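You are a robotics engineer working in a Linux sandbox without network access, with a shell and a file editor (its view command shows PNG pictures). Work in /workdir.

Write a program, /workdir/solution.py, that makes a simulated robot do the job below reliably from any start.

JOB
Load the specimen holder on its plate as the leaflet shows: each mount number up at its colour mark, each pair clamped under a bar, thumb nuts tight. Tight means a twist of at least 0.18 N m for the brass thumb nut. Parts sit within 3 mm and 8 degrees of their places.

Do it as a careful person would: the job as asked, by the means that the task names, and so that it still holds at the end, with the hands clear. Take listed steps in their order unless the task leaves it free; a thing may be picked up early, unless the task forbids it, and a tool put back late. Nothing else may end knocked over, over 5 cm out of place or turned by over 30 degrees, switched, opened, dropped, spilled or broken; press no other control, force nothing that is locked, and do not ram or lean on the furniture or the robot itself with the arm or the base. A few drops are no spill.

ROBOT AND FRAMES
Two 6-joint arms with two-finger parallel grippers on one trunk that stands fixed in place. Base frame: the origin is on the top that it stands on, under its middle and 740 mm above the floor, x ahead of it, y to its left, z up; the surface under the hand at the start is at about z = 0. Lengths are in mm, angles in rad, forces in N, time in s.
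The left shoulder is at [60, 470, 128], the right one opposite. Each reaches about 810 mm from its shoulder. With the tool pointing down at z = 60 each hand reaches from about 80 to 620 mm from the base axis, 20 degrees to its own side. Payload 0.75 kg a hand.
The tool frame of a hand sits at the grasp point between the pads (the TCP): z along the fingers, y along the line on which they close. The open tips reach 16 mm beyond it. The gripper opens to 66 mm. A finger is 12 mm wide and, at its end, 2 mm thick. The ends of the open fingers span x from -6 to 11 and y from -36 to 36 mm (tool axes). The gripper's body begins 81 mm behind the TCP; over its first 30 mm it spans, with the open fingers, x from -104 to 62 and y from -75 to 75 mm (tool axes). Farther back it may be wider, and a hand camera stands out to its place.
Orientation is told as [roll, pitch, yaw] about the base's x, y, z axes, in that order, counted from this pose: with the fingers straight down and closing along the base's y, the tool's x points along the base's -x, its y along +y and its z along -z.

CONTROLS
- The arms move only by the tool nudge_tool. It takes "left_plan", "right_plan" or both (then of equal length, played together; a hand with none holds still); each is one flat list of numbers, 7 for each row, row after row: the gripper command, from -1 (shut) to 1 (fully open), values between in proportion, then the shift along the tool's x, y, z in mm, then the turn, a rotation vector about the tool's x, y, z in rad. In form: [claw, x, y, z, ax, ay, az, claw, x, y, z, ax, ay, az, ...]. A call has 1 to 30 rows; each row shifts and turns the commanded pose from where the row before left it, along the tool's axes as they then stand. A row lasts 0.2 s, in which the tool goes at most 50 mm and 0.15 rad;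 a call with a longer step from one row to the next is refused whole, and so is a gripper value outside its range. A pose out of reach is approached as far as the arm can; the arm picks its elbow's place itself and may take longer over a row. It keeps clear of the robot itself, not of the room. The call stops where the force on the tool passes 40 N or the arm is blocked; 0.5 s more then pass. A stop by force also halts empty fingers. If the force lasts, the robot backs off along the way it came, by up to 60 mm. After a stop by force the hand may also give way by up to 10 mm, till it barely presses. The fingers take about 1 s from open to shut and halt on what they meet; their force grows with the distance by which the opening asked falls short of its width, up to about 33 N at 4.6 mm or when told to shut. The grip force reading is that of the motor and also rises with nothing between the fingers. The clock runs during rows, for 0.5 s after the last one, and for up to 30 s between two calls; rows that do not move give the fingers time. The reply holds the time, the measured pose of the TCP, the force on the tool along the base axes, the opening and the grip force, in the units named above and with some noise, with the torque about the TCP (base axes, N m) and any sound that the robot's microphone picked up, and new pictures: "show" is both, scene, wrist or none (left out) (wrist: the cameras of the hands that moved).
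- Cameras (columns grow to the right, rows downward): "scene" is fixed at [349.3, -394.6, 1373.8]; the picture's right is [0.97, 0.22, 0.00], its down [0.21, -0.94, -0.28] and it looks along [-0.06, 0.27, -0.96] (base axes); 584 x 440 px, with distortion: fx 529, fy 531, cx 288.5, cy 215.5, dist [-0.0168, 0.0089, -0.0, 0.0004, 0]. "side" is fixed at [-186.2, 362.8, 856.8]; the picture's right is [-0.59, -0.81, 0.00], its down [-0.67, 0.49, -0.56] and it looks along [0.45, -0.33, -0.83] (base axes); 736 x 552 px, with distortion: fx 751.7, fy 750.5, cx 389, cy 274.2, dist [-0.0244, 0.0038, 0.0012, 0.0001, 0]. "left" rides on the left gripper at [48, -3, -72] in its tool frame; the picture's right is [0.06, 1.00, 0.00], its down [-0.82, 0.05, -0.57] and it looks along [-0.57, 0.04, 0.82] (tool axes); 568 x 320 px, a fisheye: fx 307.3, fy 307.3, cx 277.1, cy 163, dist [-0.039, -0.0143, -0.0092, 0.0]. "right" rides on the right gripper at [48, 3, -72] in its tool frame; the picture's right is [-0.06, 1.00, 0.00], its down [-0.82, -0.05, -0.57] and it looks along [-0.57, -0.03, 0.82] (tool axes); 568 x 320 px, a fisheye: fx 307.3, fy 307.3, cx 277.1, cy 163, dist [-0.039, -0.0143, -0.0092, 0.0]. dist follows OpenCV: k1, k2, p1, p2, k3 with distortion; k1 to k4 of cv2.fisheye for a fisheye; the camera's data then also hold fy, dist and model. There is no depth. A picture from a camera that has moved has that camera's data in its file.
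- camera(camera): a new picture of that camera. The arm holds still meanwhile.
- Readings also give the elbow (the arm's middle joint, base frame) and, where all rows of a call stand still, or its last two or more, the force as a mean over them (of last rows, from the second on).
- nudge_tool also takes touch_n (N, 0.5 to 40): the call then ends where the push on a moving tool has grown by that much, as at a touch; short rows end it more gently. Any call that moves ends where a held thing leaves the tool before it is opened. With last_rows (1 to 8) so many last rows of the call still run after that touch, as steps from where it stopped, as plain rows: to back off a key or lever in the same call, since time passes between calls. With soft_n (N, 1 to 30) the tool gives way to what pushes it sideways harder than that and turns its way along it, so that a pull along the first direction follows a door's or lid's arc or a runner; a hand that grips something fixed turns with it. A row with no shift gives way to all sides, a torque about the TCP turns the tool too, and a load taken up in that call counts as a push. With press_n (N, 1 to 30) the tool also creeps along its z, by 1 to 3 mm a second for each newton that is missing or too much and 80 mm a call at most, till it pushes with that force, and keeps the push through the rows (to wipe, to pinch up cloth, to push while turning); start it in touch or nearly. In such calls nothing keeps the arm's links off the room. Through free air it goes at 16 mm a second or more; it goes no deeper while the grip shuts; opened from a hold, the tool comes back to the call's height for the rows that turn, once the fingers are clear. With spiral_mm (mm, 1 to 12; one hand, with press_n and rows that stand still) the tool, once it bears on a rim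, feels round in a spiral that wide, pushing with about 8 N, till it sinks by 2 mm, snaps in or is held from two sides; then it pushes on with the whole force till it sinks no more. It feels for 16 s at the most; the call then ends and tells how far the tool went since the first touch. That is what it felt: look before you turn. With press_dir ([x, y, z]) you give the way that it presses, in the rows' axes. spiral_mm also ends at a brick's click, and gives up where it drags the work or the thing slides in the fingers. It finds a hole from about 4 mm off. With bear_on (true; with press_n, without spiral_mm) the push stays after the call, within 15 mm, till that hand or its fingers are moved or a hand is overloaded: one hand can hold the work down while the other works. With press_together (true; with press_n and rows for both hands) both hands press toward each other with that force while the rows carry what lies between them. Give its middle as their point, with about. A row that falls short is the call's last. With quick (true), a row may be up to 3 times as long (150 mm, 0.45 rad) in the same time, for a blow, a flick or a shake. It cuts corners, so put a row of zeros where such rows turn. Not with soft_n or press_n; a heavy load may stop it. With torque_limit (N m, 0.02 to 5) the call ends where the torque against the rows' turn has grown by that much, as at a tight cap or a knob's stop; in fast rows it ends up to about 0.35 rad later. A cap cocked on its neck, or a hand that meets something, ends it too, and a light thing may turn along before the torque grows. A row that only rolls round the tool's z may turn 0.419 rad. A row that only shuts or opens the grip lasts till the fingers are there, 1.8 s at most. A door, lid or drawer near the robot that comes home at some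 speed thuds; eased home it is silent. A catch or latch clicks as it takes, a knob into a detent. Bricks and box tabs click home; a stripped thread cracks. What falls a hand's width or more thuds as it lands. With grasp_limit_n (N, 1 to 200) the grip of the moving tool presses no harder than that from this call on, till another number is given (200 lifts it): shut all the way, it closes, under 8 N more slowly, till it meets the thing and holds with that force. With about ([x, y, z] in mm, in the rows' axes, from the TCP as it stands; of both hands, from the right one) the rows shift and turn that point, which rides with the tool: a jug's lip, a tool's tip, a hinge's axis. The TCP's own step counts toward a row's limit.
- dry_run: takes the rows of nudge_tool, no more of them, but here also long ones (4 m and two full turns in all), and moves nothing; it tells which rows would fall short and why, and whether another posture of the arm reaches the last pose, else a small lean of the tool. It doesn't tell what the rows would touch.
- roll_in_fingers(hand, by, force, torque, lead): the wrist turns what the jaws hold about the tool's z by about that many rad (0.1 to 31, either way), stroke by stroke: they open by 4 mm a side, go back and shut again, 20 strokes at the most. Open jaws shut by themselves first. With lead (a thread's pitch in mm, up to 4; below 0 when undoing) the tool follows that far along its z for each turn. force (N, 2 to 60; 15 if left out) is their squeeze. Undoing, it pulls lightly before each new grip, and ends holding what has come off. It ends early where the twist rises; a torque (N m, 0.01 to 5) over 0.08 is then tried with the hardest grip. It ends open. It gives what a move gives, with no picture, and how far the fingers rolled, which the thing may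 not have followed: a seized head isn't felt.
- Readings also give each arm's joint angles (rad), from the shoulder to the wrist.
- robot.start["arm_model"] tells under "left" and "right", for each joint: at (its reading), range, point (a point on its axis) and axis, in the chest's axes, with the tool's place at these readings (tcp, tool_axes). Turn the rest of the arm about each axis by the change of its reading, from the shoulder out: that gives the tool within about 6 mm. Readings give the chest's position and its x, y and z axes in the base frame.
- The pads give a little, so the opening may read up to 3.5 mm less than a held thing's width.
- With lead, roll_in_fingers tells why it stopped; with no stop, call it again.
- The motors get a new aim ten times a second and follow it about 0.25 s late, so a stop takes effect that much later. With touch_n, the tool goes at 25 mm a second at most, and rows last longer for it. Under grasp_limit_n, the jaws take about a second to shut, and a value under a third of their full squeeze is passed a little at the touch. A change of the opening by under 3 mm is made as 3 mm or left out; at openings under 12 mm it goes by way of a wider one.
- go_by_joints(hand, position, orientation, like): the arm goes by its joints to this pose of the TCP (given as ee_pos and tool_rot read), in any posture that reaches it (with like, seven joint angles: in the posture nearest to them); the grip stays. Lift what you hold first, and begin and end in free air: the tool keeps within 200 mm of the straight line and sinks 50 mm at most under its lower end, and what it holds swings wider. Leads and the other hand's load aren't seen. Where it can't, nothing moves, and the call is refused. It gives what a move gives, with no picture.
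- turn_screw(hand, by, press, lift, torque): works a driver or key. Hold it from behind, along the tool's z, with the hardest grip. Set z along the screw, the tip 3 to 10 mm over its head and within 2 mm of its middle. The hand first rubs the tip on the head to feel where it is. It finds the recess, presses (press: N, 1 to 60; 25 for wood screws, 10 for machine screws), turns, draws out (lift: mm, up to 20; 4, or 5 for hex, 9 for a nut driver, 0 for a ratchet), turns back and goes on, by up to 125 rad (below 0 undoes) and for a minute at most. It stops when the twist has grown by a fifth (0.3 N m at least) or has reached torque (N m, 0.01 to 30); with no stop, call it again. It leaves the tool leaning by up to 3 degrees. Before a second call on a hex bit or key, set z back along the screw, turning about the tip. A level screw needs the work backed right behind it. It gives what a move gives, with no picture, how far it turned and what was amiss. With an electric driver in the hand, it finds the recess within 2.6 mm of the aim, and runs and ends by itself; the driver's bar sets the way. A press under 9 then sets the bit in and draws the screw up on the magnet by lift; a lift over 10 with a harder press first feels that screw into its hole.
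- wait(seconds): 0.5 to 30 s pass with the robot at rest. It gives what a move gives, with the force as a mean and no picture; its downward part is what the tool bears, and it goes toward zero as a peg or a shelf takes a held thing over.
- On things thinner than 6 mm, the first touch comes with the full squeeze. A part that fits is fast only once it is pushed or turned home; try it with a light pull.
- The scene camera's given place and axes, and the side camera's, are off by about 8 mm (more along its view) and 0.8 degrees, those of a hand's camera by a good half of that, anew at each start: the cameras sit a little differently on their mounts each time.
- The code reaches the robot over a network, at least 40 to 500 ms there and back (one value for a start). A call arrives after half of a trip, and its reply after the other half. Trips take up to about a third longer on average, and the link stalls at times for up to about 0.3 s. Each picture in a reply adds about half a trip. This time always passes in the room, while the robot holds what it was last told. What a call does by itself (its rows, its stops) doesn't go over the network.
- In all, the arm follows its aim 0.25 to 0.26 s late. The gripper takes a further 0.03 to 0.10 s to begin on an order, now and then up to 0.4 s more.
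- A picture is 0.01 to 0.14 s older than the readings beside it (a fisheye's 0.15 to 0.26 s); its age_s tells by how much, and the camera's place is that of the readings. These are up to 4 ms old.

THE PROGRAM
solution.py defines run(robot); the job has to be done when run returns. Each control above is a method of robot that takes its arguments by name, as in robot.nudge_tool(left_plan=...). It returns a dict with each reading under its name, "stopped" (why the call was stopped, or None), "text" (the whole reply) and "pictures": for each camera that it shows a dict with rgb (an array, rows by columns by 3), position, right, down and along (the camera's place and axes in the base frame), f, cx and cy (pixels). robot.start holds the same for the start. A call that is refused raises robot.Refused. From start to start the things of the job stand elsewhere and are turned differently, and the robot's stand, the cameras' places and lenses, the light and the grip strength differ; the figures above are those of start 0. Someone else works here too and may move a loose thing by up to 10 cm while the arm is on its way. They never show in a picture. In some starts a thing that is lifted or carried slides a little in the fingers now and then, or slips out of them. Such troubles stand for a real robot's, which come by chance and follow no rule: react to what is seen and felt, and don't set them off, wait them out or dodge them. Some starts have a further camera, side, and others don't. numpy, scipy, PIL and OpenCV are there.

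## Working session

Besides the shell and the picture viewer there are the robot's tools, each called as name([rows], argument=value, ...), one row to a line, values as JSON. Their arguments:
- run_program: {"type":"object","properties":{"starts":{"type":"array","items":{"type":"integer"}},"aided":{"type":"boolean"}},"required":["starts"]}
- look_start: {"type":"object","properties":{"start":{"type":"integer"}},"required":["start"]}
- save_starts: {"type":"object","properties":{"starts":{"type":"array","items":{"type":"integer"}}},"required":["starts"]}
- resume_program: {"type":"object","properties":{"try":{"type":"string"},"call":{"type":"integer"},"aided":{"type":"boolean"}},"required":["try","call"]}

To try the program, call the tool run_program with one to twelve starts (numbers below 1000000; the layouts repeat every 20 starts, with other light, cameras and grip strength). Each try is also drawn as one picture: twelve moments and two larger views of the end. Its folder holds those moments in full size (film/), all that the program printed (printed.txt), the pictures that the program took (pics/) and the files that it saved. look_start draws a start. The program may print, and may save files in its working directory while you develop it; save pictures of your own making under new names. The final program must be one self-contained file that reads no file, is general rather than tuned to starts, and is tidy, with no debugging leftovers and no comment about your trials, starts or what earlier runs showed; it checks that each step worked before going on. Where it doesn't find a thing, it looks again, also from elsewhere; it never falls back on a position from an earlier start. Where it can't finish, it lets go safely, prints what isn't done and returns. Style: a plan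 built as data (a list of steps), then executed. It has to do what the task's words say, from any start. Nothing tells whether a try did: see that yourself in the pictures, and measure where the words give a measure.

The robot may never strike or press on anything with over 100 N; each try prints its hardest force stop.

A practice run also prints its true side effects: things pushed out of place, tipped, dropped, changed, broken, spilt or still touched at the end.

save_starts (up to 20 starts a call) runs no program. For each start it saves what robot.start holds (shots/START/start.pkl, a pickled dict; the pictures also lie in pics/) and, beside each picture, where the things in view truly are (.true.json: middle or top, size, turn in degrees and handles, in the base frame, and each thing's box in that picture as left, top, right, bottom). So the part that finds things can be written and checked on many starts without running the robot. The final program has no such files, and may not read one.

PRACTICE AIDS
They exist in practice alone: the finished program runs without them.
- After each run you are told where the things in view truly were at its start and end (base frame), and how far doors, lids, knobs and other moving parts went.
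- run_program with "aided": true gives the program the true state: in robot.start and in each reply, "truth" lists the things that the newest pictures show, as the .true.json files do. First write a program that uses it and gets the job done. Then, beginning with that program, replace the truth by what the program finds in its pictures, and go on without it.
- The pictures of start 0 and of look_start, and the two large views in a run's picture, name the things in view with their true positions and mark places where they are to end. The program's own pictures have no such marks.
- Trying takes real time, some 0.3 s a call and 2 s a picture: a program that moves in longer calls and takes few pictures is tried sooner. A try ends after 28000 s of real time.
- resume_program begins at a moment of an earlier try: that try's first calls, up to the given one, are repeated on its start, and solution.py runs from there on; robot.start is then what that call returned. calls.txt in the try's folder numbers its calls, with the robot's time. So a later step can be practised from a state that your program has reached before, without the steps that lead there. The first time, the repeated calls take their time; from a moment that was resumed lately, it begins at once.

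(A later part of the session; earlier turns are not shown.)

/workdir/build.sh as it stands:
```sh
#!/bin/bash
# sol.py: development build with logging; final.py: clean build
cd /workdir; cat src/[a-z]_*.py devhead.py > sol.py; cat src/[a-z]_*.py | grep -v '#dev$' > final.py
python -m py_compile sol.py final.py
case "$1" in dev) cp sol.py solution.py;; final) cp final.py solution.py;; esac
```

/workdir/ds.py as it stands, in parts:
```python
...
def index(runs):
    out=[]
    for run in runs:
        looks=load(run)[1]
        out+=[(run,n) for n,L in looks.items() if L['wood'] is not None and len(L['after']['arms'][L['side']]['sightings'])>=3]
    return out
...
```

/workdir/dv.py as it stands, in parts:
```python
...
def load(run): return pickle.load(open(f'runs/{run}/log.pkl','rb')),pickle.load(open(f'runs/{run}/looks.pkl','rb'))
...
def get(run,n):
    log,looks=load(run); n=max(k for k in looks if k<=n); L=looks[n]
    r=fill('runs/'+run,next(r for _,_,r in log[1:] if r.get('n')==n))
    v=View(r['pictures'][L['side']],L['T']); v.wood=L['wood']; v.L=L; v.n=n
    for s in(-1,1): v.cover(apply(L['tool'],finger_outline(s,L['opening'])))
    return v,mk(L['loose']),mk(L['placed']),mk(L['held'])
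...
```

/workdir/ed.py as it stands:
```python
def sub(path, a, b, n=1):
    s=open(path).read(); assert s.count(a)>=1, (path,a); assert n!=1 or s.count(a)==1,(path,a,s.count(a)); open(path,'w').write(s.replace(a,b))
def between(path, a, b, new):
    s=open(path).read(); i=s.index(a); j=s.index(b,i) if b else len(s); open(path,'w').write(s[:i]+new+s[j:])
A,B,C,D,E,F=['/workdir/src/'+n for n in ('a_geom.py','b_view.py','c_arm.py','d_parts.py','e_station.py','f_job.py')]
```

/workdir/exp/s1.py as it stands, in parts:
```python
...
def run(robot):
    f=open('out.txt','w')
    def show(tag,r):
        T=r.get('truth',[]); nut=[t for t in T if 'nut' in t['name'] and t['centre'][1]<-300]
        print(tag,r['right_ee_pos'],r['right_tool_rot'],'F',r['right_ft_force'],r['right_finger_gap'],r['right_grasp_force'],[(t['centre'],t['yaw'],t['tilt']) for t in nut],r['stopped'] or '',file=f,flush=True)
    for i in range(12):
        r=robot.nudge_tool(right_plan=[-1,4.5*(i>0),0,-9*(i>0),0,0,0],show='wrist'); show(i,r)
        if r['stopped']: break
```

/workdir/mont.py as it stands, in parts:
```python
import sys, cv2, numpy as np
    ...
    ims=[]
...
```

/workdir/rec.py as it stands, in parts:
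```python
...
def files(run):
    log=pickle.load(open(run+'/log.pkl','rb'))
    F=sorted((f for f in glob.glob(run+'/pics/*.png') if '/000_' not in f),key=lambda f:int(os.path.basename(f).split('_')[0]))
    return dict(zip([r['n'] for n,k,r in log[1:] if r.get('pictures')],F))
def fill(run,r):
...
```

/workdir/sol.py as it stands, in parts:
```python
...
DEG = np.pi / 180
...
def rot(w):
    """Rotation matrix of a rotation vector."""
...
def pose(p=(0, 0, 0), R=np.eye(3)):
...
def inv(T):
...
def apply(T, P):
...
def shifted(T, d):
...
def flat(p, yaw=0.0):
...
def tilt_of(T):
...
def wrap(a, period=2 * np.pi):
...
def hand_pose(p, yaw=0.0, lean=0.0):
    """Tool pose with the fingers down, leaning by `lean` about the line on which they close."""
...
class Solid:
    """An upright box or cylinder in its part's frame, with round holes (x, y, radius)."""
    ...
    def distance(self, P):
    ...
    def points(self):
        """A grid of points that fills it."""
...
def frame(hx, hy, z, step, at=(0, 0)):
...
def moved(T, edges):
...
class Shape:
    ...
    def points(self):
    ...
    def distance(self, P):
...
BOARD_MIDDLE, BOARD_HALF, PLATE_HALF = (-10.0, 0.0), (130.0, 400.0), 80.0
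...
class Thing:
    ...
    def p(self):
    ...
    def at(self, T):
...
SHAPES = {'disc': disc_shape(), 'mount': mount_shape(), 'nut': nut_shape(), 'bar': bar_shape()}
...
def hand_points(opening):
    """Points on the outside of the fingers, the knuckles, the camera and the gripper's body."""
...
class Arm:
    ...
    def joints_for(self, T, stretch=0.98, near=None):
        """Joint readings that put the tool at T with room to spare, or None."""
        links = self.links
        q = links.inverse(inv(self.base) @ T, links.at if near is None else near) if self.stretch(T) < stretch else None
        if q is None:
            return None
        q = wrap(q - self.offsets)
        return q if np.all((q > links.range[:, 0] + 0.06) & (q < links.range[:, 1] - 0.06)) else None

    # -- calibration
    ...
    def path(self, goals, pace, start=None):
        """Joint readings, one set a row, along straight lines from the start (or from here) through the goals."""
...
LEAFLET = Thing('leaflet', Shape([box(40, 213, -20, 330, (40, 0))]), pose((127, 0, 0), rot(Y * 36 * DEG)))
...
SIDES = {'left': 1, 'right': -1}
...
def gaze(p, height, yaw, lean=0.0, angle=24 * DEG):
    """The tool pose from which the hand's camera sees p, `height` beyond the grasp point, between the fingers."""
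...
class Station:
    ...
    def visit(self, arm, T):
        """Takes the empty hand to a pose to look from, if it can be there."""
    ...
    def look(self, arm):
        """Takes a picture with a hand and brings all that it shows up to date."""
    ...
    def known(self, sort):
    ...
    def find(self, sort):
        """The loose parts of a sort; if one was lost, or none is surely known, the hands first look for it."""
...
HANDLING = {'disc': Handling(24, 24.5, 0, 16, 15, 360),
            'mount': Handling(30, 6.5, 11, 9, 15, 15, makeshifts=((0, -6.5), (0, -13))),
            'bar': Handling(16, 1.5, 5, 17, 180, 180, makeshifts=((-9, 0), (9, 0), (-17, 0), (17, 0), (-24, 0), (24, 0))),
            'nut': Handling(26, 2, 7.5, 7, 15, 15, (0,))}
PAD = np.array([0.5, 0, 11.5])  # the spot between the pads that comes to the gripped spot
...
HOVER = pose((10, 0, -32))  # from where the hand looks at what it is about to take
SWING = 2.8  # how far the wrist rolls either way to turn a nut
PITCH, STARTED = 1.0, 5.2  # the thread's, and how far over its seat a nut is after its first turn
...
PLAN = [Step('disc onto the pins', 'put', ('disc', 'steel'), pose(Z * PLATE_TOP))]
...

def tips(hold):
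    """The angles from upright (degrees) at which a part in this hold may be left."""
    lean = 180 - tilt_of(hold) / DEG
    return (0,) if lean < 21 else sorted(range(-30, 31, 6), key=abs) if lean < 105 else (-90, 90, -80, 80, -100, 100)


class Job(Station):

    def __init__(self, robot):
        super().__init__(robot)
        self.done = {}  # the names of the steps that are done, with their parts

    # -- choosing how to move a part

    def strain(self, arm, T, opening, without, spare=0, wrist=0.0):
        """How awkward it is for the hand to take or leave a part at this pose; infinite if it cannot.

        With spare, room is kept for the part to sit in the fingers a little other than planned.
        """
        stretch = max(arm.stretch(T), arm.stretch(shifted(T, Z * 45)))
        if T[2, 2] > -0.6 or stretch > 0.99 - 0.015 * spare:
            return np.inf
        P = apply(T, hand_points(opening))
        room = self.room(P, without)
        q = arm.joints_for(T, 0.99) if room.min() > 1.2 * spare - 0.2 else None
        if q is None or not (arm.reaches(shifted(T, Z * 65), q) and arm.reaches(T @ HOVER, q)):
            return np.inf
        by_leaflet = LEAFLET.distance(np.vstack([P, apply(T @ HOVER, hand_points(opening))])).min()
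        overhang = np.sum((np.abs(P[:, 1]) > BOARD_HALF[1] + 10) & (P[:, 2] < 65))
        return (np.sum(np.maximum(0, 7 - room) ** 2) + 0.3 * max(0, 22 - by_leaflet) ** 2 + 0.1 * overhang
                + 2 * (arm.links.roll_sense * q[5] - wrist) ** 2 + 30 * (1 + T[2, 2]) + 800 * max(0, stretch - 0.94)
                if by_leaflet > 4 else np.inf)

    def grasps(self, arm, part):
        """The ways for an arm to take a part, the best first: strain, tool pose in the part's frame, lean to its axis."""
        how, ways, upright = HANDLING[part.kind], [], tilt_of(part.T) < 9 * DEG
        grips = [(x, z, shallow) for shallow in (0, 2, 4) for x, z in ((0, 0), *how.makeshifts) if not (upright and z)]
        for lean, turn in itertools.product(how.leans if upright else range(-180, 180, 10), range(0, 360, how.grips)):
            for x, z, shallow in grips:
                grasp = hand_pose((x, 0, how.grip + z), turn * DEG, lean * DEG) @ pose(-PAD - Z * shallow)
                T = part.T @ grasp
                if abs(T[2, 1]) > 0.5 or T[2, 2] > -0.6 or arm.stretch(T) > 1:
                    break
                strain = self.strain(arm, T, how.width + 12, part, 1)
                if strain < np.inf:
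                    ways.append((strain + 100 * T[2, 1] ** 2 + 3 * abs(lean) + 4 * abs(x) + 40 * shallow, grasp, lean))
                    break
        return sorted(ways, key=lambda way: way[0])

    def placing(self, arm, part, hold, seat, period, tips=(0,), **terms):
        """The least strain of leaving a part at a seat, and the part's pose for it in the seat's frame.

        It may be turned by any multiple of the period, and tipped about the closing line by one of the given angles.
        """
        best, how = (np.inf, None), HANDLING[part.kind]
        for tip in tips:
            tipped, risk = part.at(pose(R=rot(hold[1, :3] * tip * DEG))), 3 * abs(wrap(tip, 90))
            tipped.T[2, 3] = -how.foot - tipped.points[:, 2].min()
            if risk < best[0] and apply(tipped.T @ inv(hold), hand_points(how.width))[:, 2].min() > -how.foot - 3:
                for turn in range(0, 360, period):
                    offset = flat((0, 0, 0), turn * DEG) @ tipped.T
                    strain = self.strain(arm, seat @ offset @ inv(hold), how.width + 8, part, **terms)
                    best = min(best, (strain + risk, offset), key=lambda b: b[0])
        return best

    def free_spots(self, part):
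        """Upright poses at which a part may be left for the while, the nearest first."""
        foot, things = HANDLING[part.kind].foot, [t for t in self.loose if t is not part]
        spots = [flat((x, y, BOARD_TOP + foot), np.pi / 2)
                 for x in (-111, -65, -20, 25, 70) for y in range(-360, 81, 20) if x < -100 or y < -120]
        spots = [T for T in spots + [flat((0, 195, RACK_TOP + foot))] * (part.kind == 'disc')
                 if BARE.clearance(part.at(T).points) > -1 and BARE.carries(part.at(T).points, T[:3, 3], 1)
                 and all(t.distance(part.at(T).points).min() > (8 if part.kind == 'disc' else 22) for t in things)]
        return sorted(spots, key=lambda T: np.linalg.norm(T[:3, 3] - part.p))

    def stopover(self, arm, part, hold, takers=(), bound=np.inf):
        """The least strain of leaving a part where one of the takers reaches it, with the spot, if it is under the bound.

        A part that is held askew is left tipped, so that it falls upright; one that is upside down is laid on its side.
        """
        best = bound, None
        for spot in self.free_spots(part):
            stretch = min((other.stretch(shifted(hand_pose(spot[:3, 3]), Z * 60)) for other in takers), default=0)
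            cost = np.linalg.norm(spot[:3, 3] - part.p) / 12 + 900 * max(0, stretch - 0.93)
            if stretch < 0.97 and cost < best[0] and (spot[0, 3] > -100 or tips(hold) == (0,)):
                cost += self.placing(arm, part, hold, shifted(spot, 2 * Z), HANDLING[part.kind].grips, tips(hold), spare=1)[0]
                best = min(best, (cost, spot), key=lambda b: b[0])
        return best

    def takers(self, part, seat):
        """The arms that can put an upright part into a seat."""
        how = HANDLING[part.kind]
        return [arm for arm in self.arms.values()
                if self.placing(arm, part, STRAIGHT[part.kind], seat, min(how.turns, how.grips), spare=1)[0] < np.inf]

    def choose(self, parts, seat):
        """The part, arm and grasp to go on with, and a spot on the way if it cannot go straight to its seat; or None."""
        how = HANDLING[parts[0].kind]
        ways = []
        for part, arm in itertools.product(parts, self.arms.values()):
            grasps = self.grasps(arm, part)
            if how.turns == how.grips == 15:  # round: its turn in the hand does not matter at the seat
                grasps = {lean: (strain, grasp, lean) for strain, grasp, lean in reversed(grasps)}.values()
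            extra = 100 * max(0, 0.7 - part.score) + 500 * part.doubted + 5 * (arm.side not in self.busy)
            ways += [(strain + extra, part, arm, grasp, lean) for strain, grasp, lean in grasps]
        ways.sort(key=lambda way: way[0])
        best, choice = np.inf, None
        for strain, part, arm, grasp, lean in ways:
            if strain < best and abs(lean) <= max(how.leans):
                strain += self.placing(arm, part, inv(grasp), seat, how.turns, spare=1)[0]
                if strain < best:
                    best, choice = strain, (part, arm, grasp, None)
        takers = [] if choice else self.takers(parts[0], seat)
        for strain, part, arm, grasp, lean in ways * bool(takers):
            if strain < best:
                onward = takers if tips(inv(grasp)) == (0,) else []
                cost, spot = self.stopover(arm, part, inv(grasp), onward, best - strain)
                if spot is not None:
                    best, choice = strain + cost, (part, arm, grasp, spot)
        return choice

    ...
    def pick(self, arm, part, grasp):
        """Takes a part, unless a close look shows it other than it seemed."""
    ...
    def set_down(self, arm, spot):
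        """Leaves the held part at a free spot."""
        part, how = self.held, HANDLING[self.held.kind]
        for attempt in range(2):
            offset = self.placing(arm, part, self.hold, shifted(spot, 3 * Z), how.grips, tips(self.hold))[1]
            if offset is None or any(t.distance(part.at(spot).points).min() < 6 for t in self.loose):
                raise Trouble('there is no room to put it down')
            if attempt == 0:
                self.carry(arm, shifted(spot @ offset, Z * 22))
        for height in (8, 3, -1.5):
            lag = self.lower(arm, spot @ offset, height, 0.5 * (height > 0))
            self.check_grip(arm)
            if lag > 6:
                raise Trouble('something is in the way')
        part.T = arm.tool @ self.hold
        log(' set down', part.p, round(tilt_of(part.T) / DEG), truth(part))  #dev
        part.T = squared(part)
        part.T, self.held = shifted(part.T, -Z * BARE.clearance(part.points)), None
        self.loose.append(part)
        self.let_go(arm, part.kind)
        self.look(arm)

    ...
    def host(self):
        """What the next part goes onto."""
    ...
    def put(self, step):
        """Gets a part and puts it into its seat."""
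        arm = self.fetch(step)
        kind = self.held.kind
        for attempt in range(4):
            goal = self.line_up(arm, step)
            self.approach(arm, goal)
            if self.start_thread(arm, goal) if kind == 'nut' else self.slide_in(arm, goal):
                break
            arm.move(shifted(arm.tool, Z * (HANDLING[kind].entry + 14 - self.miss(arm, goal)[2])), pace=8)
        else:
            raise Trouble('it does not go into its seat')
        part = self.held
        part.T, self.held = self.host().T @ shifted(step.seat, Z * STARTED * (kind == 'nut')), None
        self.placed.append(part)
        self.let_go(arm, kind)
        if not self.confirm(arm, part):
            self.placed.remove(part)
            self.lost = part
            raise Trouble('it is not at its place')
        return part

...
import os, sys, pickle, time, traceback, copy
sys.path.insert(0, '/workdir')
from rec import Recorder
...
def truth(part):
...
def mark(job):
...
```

```bash
cd /workdir && grep -v "loose" runs/027_start17/out.txt | cut -c1-170 | head -12; python - <<'EOF'
import sys; sys.path.insert(0,'/workdir')
from dv import *
log=load('027_start17')[0]
for n,k,r in log[1:]:
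    if r.get('n') in (64,66,67) and 'right_plan' in k: print(np.array(k['right_plan']).reshape(-1,7)[:,1:].sum(0)); print(r['text'][r['text'].index('right_ee_pos'):])
EOF
```

```text
[56 0] OPTIONS [(19, -50), (19, 40), (49, -40), (23, 50)]
[57 140]   crossed 402 50 [-0.61  1.32  0.79]
[58 143]   crossed 238 50 [-2.04 -0.51 -2.78]
[59 143]   look right 38 1.0 [-0.56 -0.15  0.52] [-0.01  0.03 -0.02]
[59 143]  pick mount green [ -73.4  -266.85   23.06] 0.92 change [-0.07 -1.15  0.05] [ 0.   -0.    0.57] ('true', array([ -74., -267.,   23.]), -40.0, 0)
[61 146]    at [ 0.42 -0.07 -0.43]
[62 148]    gripped 28.5 31.8
[62 148] picked True
[64 156]   crossed 23 80 [ 0.08 -0.07  3.52]
[65 156]    held [0.79, 0.73] [-0.26  0.07 -0.06] [-0.03 -1.17 -0.03] at [-4.23  0.07 18.41]
[65 156]   look right 55 0.89 [ 0.75  0.   -0.1 ] [-0.01 -0.08  0.15]
[67 165] Traceback (most recent call last):
[12.3   0.5   9.1   0.01  0.01 -0.  ]
right_ee_pos: [249.2, -314.7, 61.5]
right_tool_rot: [-0.079, -0.89, 1.098]
right_ft_force: [-0.4, -0.6, 1.6]
right_torque: [0.01, -0.03, 0.08]
right_finger_gap: 28.5
right_grasp_force: 32.3
right_joint angles: [0.232, -0.445, 0.0, 2.93, 1.684, 0.572, -2.313]
right_elbow: [-12.9, -486.9, 424.0]
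right joints allow a turn about the tool's z of: [2.793, -0.698]
chest position: [0.0, 0.1, 127.9]
chest axes: [[1.0, 0.0, 0.0], [0.0, 1.0, 0.0], [0.0, 0.0, 1.0]]
[ 7.5   0.1  14.4   0.33  0.08  0.09]
right_ee_pos: [248.6, -316.9, 47.1]
right_tool_rot: [-0.409, -0.78, 1.133]
right_ft_force: [0.5, 3.4, -1.4]
right_torque: [0.0, -0.04, -0.06]
right_finger_gap: 28.2
right_grasp_force: 32.3
right_joint angles: [0.843, -0.454, 0.0, 2.986, -2.428, 0.304, 2.243]
right_elbow: [7.9, -528.0, 424.1]
right joints allow a turn about the tool's z of: [0.873, -1.92]
chest position: [0.0, 0.1, 127.9]
chest axes: [[1.0, 0.0, 0.0], [0.0, 1.0, 0.0], [0.0, 0.0, 1.0]]
[-7.2   3.5   3.5  -0.33 -0.09  0.07]
right_ee_pos: [248.1, -315.4, 48.7]
right_tool_rot: [-0.32, -0.838, 1.092]
right_ft_force: [-3.8, 2.9, 2.6]
right_torque: [0.26, 0.34, -0.59]
right_finger_gap: 28.2
right_grasp_force: 32.0
right_joint angles: [0.714, -0.459, 0.0, 3.002, -3.028, 0.284, 2.782]
right_elbow: [-0.1, -521.9, 422.9]
right hand out of reach, approached as far as the arm can: row 3 (row 3: joint 4 at its end (1 is at the shoulder); short by 4.0 mm and 0.052 rad)
right joints allow a turn about the tool's z of: [0.349, -1.92]
chest position: [0.0, 0.1, 127.9]
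chest axes: [[1.0, 0.0, 0.0], [0.0, 1.0, 0.0], [0.0, 0.0, 1.0]]
```

```bash
cd /workdir && python - <<'EOF'
from ed import *
sub(C,'''        return q if np.all((q > links.range[:, 0] + 0.06) & (q < links.range[:, 1] - 0.06)) else None
''','''        within = np.all((q > links.range[:, 0] + 0.06) & (q < links.range[:, 1] - 0.06))
        return q if within and abs(q[3]) < 1.7 and q[4] > 0.4 else None  # a straight wrist would whirl round
''')
between(F,'        by_leaflet = LEAFLET.distance(np.vstack','    def grasps(','''        by_leaflet = LEAFLET.distance(np.vstack([P, apply(T @ HOVER, hand_points(opening))])).min()
        if by_leaflet < 4 or abs(q[3]) > 1.3 or q[4] < 0.6:
            return np.inf
        overhang = np.sum((np.abs(P[:, 1]) > BOARD_HALF[1] + 10) & (P[:, 2] < 65))
        crowding = np.sum(np.maximum(0, 7 - room) ** 2) + 0.3 * max(0, 22 - by_leaflet) ** 2 + 0.1 * overhang
        bending = 2 * (arm.links.roll_sense * q[5] - wrist) ** 2 + 20 * q[3] ** 2 + 200 * max(0, 0.9 - q[4]) ** 2
        return crowding + bending + 30 * (1 + T[2, 2]) + 800 * max(0, stretch - 0.94)

''')
EOF
./build.sh dev; python - <<'EOF'
import sys,glob; sys.path.insert(0,'/workdir')
from dv import *
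for run in ('025_start12','025_start13','024_start3','024_start14','025_start16'):
    Q=np.array([np.delete(r[s+'_joint angles'],2) for n,k,r in load(run)[0][1:] for s in SIDES if s+'_plan' in k]); print(run,Q.min(0),Q.max(0))
EOF
```

```text
025_start12 [ 0.23 -0.69  0.79 -0.28  0.8  -2.81] [1.51 0.79 2.6  0.27 1.66 2.8 ]
025_start13 [ 0.31 -0.65  0.63 -0.25  0.68 -2.81] [1.5  0.86 2.48 0.29 1.64 2.8 ]
024_start3 [-0.43 -0.65  0.77 -0.61  0.78 -2.85] [1.48 0.78 2.62 0.79 2.03 2.8 ]
024_start14 [ 0.08 -0.67  0.79 -0.25  0.76 -2.92] [1.49 0.78 2.49 0.27 1.81 2.8 ]
025_start16 [ 0.25 -0.76  0.29 -0.22  0.77 -0.54] [1.48 1.21 2.54 0.32 2.21 2.52]
```

resume_program(try="025_start17", call=56, aided=true)

```text
start 17: the program ran to its end; ended at 196 s after 23 calls; force stops 0; side effects: none; picture: runs/028_start17/film.png
truly, at the start (base frame, mm): six-place holder disc middle [320.0, 160.0, 41.0], turned -90.0 degrees; red bolt section mount middle [270.0, -175.0, 23.0], turned -90.0 degrees; red bolt section mount middle [433.0, -297.0, 23.0], turned -76.0 degrees; mount clamp bar middle [265.0, 300.0, 25.0], turned -90.0 degrees; green bolt section mount middle [405.0, -236.0, 23.0], turned 118.0 degrees; green bolt section mount middle [246.0, -302.0, 23.0], turned -40.0 degrees; mount clamp bar middle [320.0, 300.0, 25.0], turned -90.0 degrees; black bolt section mount middle [391.0, -160.0, 23.0], turned -156.0 degrees; black bolt section mount middle [270.0, -235.0, 23.0], turned -90.0 degrees; mount clamp bar middle [375.0, 300.0, 25.0], turned -90.0 degrees; brass thumb nut middle [207.0, -356.0, 20.0], turned 26.0 degrees; brass thumb nut middle [315.0, -375.0, 20.0], turned 141.0 degrees; brass thumb nut middle [378.0, -325.0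, 20.0], turned -107.0 degrees; loading plate middle [320.0, -35.0, 26.0], turned -90.0 degrees; specimen holder work board middle [310.0, -35.0, 10.0], turned -90.0 degrees; specimen holder leaflet middle [545.0, -35.0, 133.0], turned -90.0 degrees
truly, at the end (base frame, mm): six-place holder disc middle [320.0, -36.0, 45.0], turned -90.0 degrees; red bolt section mount middle [270.0, -175.0, 23.0], turned -90.0 degrees; red bolt section mount middle [433.0, -297.0, 23.0], turned -76.0 degrees; mount clamp bar middle [265.0, 300.0, 25.0], turned -90.0 degrees; green bolt section mount middle [405.0, -236.0, 23.0], turned 118.0 degrees; green bolt section mount middle [253.0, -294.0, 27.0], turned 150.0 degrees; mount clamp bar middle [320.0, 300.0, 25.0], turned -90.0 degrees; black bolt section mount middle [391.0, -160.0, 23.0], turned -156.0 degrees; black bolt section mount middle [270.0, -235.0, 23.0], turned -90.0 degrees; mount clamp bar middle [375.0, 300.0, 25.0], turned -90.0 degrees; brass thumb nut middle [207.0, -356.0, 20.0], turned 26.0 degrees; brass thumb nut middle [315.0, -375.0, 20.0], turned 141.0 degrees; brass thumb nut middle [378.0, -325.0, 20.0], turned -107.0 degrees; orange cloth middle [279.0, -532.0, 22.0], its own corners [[346.0, -505.0, 17.0], [326.0, -617.0, 22.0], [333.0, -561.0, 52.0], [242.0, -446.0, 1.0]], 22% lying open; loading plate middle [320.0, -35.0, 26.0], turned -90.0 degrees; specimen holder work board middle [310.0, -35.0, 10.0], turned -90.0 degrees
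Traceback (most recent call last):
  File "solution.py", line 1931, in run
    if os.path.exists('/workdir/exp/now.py'): exec(open('/workdir/exp/now.py').read(), globals()); experiment(job)
                                                                                                   ~~~~~~~~~~^^^^^
  File "<string>", line 23, in experiment
ValueError: min() iterable argument is empty
```

```bash
cd /workdir && grep -v "loose\|crossed" runs/028_start17/out.txt | cut -c1-200 | head -32; cat pics.py; python pics.py 028_start17 2 65 71 73 75 77 79
```

```text
[56 0] OPTIONS [(36, -50), (62, -40), (37, 40), (52, 50)]
[60 148]   look right 56 1.0 [-0.16 -0.45  0.73] [0.07 0.02 0.02]
[60 148]  pick mount green [ -74.46 -265.95   22.85] 0.82 change [-1.14 -0.25 -0.16] [-0.    0.    0.51] ('true', array([ -74., -267.,   23.]), -40.0, 0)
[62 152]    at [-0.76 -0.31 -1.  ]
[63 153]    gripped 28.5 32.0
[63 153] picked True
[66 165]    held [0.91, 0.8] [-0.49 -0.11  0.28] [ 0.1   0.45 -0.26] at [ 5.4  -0.14 17.6 ]
[66 165]   look right 27 1.0 [-0.29 -0.19  0.42] [-0.01 -0.01  0.04]
[67 167]    lower 8 [ 0.46 -0.27  7.96] [-0.14  0.23  0.27] [-0.3, -0.2, 1.5]
[68 169]    lower 3 [0.07 0.54 3.3 ] [0.28 0.04 0.01] [0.4, 0.8, 1.5]
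[69 170]    lower -1.5 [ 0.59  0.13 -0.04] [-0.05 -0.14 -0.01] [1.7, 1.6, 5.9]
[69 170]  set down [ -64.41 -259.87   26.91] 90 ('true', array([ -64., -261.,   27.]), 150.0, 90)
[72 173]   look right 25 1.0 [-0.34 -0.25  0.57] [-0.05  0.01  0.02]
[74 179]   look right 64 1.0 [-0.26  0.27 -0.61] [-0.09 -0.02 -0.03]
[74 179] SEEN [('mount', array([ -66.75, -258.68,   26.98]), 90, 0.79)] ('true', array([ -67., -259.,   27.]), 150.0, 90)
[76 185]   look right 53 1.0 [-0.14 -0.22 -0.19] [ 0.02 -0.02  0.11]
[76 185] SEEN [('mount', array([ -67.33, -258.98,   26.83]), 90, 0.83)] ('true', array([ -67., -259.,   27.]), 150.0, 90)
[79 196]   look right 112 0.89 [0.67 0.55 0.27] [-0.06  0.16  0.05]
[79 196] SEEN [('mount', array([ -66.97, -258.  ,   26.88]), 90, 0.87)] ('true', array([ -67., -259.,   27.]), 150.0, 90)
[79 196] OPTIONS []
[79 196] Traceback (most recent call last):
  File "solution.py", line 1931, in run
    if os.path.exists('/workdir/exp/now.py'): exec(open('/workdir/exp/now.py').read(), globals()); experiment(job)
                                                                                                   ~~~~~~~~~~^^^^^
  File "<string>", line 23, in experiment
ValueError: min() iterable argument is empty

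[79 196] END cpu 10
import sys, cv2
from rec import files
from mont import montage
run='runs/'+sys.argv[1]; F=files(run); ims=[]
for n in map(int,sys.argv[3:]):
    n=max(k for k in F if k<=n); i=cv2.imread(F[n]); cv2.putText(i,str(n),(3,14),0,.5,(0,255,255),1); ims.append(i)
montage(ims,int(sys.argv[2]),'v/m.png')
```

View /workdir/v/m.png

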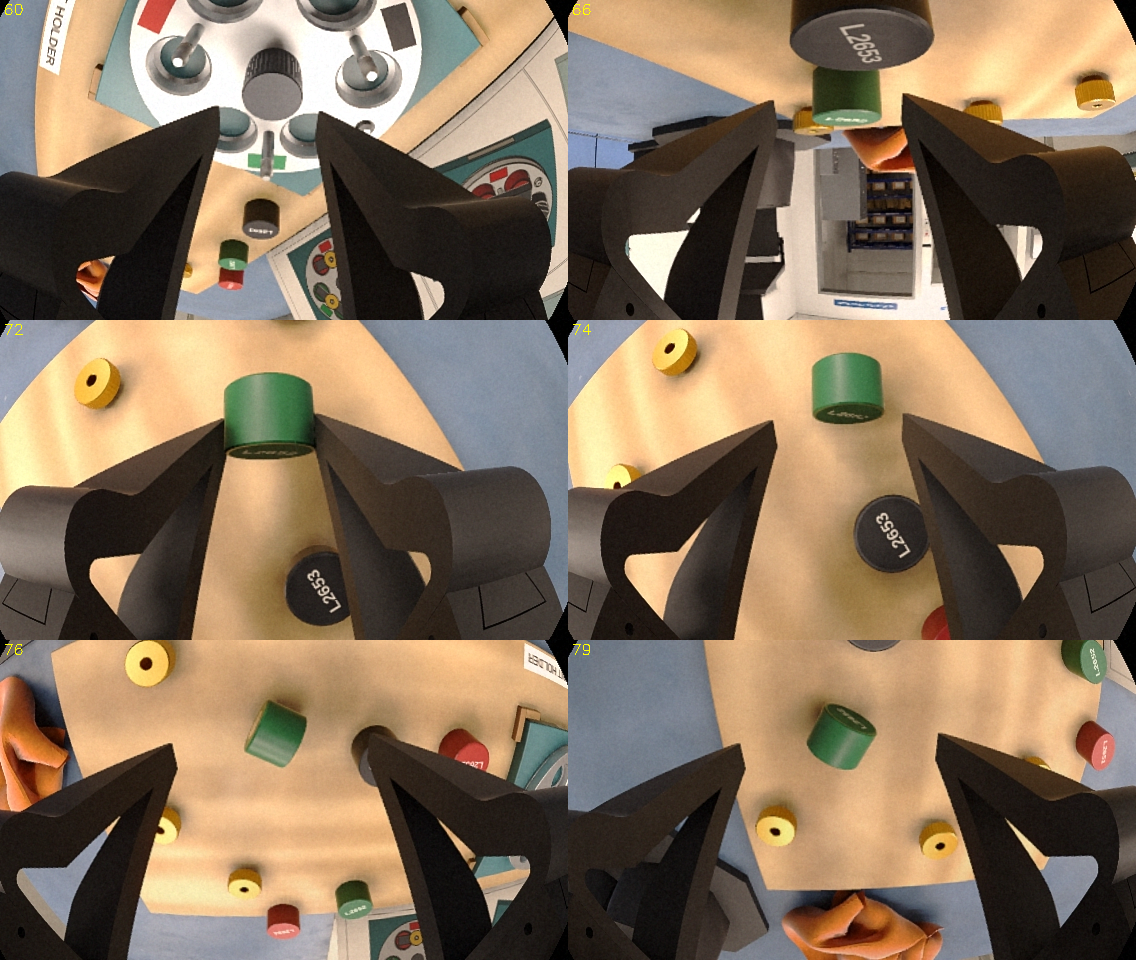

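```bash
cd /workdir && python - <<'EOF'
from ed import *
between(F,'def tips(hold):','class Job(Station):','''def is_askew(hold):
    return tilt_of(hold) < 159 * DEG


''')
sub(F,"SWING = 2.8","TIPS = sorted(range(-30, 31, 6), key=abs) + [-90, 90, -80, 80, -100, 100]  # degrees from upright to leave a part at\nSWING = 2.8")
between(F,'    def placing(self, arm, part','    def free_spots','''    def placing(self, arm, part, hold, seat, period, tips=(0,), **terms):
        """The least strain of leaving a part at a seat, and the part's pose for it in the seat's frame.

        It may be turned by any multiple of the period, and tipped about the closing line by one of the given angles:
        so little that it falls upright or, as a last resort, onto its side and facing so that it can be taken anew.
        """
        best, how = (np.inf, None), HANDLING[part.kind]
        for tip in tips:
            tipped, lying = part.at(pose(R=rot(hold[1, :3] * tip * DEG))), abs(tip) > 45
            tipped.T[2, 3] = -how.foot - tipped.points[:, 2].min()
            risk = 3 * abs(wrap(tip, 90)) + 300 * lying
            if risk < best[0] and apply(tipped.T @ inv(hold), hand_points(how.width))[:, 2].min() > -how.foot - 3:
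                for turn in range(0, 360, period):
                    offset = flat((0, 0, 0), turn * DEG) @ tipped.T
                    strain = risk + self.strain(arm, seat @ offset @ inv(hold), how.width + 8, part, **terms)
                    if lying and strain < best[0]:
                        strain += self.slant(arm, part, seat @ offset)
                    best = min(best, (strain, offset), key=lambda b: b[0])
        return best

    def slant(self, arm, part, T):
        """The strain of taking a part that lies on its side at T, with the hand leaning toward its top."""
        top = np.arctan2(T[1, 2], T[0, 2])
        hands = [hand_pose(T[:3, 3], top + turn, lean * DEG) @ pose(-PAD) for turn, lean in ((0, 40), (np.pi, -40))]
        return min(self.strain(arm, hand, HANDLING[part.kind].width + 12, part) for hand in hands)

''')
between(F,'    def stopover(self','    def takers(','''    def stopover(self, arm, part, hold, takers=(), bound=np.inf):
        """The least strain of leaving a part where one of the takers reaches it, and the spot, if that is under the bound."""
        best, askew, tried = (bound, None), is_askew(hold), 0
        for spot in self.free_spots(part):
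            stretch = min((other.stretch(shifted(hand_pose(spot[:3, 3]), Z * 60)) for other in takers if not askew), default=0)
            cost = np.linalg.norm(spot[:3, 3] - part.p) / 12 + 900 * max(0, stretch - 0.93)
            by_edge = spot[0, 3] < -100 or spot[1, 3] < -345
            if stretch < 0.97 and cost < best[0] and not (askew and by_edge) and tried < 4:
                cost += self.leaving(arm, part, hold, spot, spare=1)[0]
                best, tried = min(best, (cost, spot), key=lambda b: b[0]), tried + (cost < np.inf)
        return best

    def leaving(self, arm, part, hold, spot, **terms):
        """As placing, for a spot on the board; there the finger tips may touch down first."""
        tips = TIPS if is_askew(hold) else (0,)
        return self.placing(arm, part, hold, shifted(spot, 3 * Z), HANDLING[part.kind].grips, tips, **terms)

''')
sub(F,"""                onward = takers if tips(inv(grasp)) == (0,) else []
                cost, spot = self.stopover(arm, part, inv(grasp), onward, best - strain)
""","""                cost, spot = self.stopover(arm, part, inv(grasp), takers, best - strain)
""")
sub(F,"""        part, how = self.held, HANDLING[self.held.kind]
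        for attempt in range(2):
            offset = self.placing(arm, part, self.hold, shifted(spot, 3 * Z), how.grips, tips(self.hold))[1]
""","""        part = self.held
        for attempt in range(2):
            offset = self.leaving(arm, part, self.hold, spot)[1]
""")
EOF
cat > exp/now.py <<'EOF'
def experiment(job):
    # turns mounts and a nut over, looks at them, forgets them and does the job
    import dataclasses
    def looks(part, arm):
        for yaw in (0, -90, 90):
            if job.visit(arm, gaze(part.p, 70, yaw * DEG)):
                job.look(arm); log('SEEN', [(t.kind, t.p, round(tilt_of(t.T) / DEG), round(t.score, 2)) for t in job.in_view if np.linalg.norm(t.p - part.p) < 40], truth(part))
    usual = SHAPES['nut'], HANDLING['nut']; FLIP = pose(R=rot(X * np.pi))
    for sort in (('mount', 'green'), ('mount', 'black'), ('nut', 'brass')):
        part = min(job.find(sort), key=lambda t: abs(t.p[0]))
        if sort[0] == 'nut':
            solids = [Solid(s.centre * (1, 1, -1), s.half, s.round, s.holes) for s in usual[0].solids]
            SHAPES['nut'] = Shape(solids, moved(FLIP, usual[0].edges), solids); HANDLING['nut'] = dataclasses.replace(usual[1], grip=-2)
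            for t in job.known(sort): t.shape = SHAPES['nut']; t.T = t.T @ FLIP
        else: part.T = part.T @ FLIP
        for leg in range(5):
            if tilt_of(part.T) < 9 * DEG: break
            t0 = time.process_time(); _, arm, grasp, spot = job.choose([part], job.host().T @ PLAN[1].seat)
            log('choose', arm.side, part.p, round(tilt_of(part.T) / DEG), 'lean', round(180 - tilt_of(grasp) / DEG), spot[:3, 3], round(time.process_time() - t0))
            if job.pick(arm, part, grasp): job.set_down(arm, spot)
            part = min(job.find(sort), key=lambda t: np.linalg.norm(t.p - part.p))
        looks(part, arm)
    SHAPES['nut'], HANDLING['nut'] = usual
    job.loose = [t for t in job.loose if t.kind != 'nut']
    mark(job)
EOF
./build.sh dev
```

```text
(no output)
```

resume_program(try="025_start17", call=56, aided=true)

```text
start 17: the program ran to its end; ended at 276 s after 49 calls; force stops 0; side effects: none; picture: runs/029_start17/film.png
truly, at the start (base frame, mm): six-place holder disc middle [320.0, 160.0, 41.0], turned -90.0 degrees; red bolt section mount middle [270.0, -175.0, 23.0], turned -90.0 degrees; red bolt section mount middle [433.0, -297.0, 23.0], turned -76.0 degrees; mount clamp bar middle [265.0, 300.0, 25.0], turned -90.0 degrees; green bolt section mount middle [405.0, -236.0, 23.0], turned 118.0 degrees; green bolt section mount middle [246.0, -302.0, 23.0], turned -40.0 degrees; mount clamp bar middle [320.0, 300.0, 25.0], turned -90.0 degrees; black bolt section mount middle [391.0, -160.0, 23.0], turned -156.0 degrees; black bolt section mount middle [270.0, -235.0, 23.0], turned -90.0 degrees; mount clamp bar middle [375.0, 300.0, 25.0], turned -90.0 degrees; brass thumb nut middle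 [207.0, -356.0, 20.0], turned 26.0 degrees; brass thumb nut middle [315.0, -375.0, 20.0], turned 141.0 degrees; brass thumb nut middle [378.0, -325.0, 20.0], turned -107.0 degrees; loading plate middle [320.0, -35.0, 26.0], turned -90.0 degrees; specimen holder work board middle [310.0, -35.0, 10.0], turned -90.0 degrees; specimen holder leaflet middle [545.0, -35.0, 133.0], turned -90.0 degrees
truly, at the end (base frame, mm): six-place holder disc middle [320.0, -36.0, 45.0], turned -90.0 degrees; red bolt section mount middle [270.0, -175.0, 23.0], turned -90.0 degrees; red bolt section mount middle [433.0, -297.0, 23.0], turned -76.0 degrees; mount clamp bar middle [265.0, 300.0, 25.0], turned -90.0 degrees; green bolt section mount middle [405.0, -236.0, 23.0], turned 118.0 degrees; green bolt section mount middle [257.0, -296.0, 23.0], turned -133.0 degrees; mount clamp bar middle [320.0, 300.0, 25.0], turned -90.0 degrees; black bolt section mount middle [391.0, -160.0, 23.0], turned -156.0 degrees; black bolt section mount middle [270.0, -235.0, 23.0], turned -90.0 degrees; mount clamp bar middle [375.0, 300.0, 25.0], turned -90.0 degrees; brass thumb nut middle [207.0, -356.0, 20.0], turned 26.0 degrees; brass thumb nut middle [315.0, -375.0, 20.0], turned 141.0 degrees; brass thumb nut middle [378.0, -325.0, 20.0], turned -107.0 degrees; loading plate middle [320.0, -35.0, 26.0], turned -90.0 degrees; specimen holder work board middle [310.0, -35.0, 10.0], turned -90.0 degrees; orange cloth middle [279.0, -532.0, 22.0], its own corners [[346.0, -505.0, 17.0], [326.0, -617.0, 22.0], [333.0, -561.0, 52.0], [242.0, -446.0, 1.0]], 22% lying open
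raceback (most recent call last):
  File "solution.py", line 1942, in run
    if os.path.exists('/workdir/exp/now.py'): exec(open('/workdir/exp/now.py').read(), globals()); experiment(job)
                                                                                                   ~~~~~~~~~~^^^^^
  File "<string>", line 18, in experiment
TypeError: cannot unpack non-iterable NoneType object
```

```bash
cd /workdir && grep "choose\|set down\|SEEN\|pick\|forget\|found" runs/029_start17/out.txt | cut -c1-200; sed -i 's|^run=.*|run="runs/"+sys.argv[1]; F=files(run); ims=[]|' pics.py; ls runs/029_start17/pics | head -30 | tr '\n' ' '
```

```text
[56 0] choose right [ -73.33 -265.7    23.01] 180 lean 130 [ -65. -260.   23.] 9
[59 149]  pick mount green [ -74.69 -267.08   22.78] 0.87 change [-1.36 -1.38 -0.23] [-0.   0.  -0.6] ('true', array([ -74., -267.,   23.]), -40.0, 0)
[68 172]  set down [ -64.78 -260.9    26.04] 90 ('true', array([ -64., -262.,   27.]), -135.0, 90)
[71 175] choose right [ -63.13 -259.3    26.94] 90 lean 50 [ -65. -260.   23.] 3
[74 190]  pick mount green [ -62.17 -260.39   26.93] 0.91 change [ 0.96 -1.09 -0.  ] [ 0.    0.   -0.41] ('true', array([ -63., -260.,   27.]), -135.0, 90)
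[85 209]  set down [ -63.61 -260.26   22.89] 0 ('true', array([ -63., -261.,   23.]), -133.0, 180)
[90 219] SEEN [('mount', array([ -63.23, -260.69,   23.2 ]), 2, 0.84)] ('true', array([ -63., -261.,   23.]), -133.0, 180)
[92 225] SEEN [('mount', array([ -63.56, -260.82,   23.02]), 0, 0.82)] ('true', array([ -63., -261.,   23.]), -133.0, 180)
[95 235] SEEN [('mount', array([ -63.43, -260.36,   23.01]), 0, 0.87)] ('true', array([ -63., -261.,   23.]), -133.0, 180)
[95 235] choose right [ 37.69 168.19  31.  ] 180 lean 130 [  25. -180.   23.] 6
[97 248]    forget mount black [ 37.69 168.19  31.  ] 0.27
[97 248]  pick mount black [ 37.69 168.19  31.  ] 0.79 change [0. 0. 0.] [0. 0. 0.] ('true', array([  71., -125.,   23.]), -156.0, 0)
[100 259] SEEN [('mount', array([ -50.09, -200.28,   22.99]), 0, 0.9)] ('true', array([ -50., -200.,   23.]), -90.0, 0)
[102 265]    forget mount green [ -63.59 -261.24   23.13] 0.83
[102 265] SEEN [('mount', array([ -50.25, -200.01,   23.01]), 0, 0.93)] ('true', array([ -50., -200.,   23.]), -90.0, 0)
[105 276] SEEN [('mount', array([ -49.99, -199.03,   23.01]), 0, 0.92)] ('true', array([ -50., -200.,   23.]), -90.0, 0)
072_left.json 072_left.png 076_right.json 076_right.png 084_right.json 084_right.png 091_right.json 091_right.png 095_right.json 095_right.png 104_right.json 104_right.png 111_right.json 111_right.png 114_right.json 114_right.png 116_right.json 116_right.png 120_right.json 120_right.png 123_right.json 123_right.png 126_right.json 126_right.png 129_right.json 129_right.png 132_right.json 132_right.png 
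```

```bash
cd /workdir && python - <<'EOF'
from ed import *
sub('/workdir/rec.py',"    return dict(zip([r['n'] for n,k,r in log[1:] if r.get('pictures')],F))","    N=[r['n'] for n,k,r in log[1:] if r.get('pictures')]\n    return dict(zip(N,F[-len(N):]))")
EOF
python pics.py 029_start17 2 74 88 90 92 95 102
```

```text
(no output)
```

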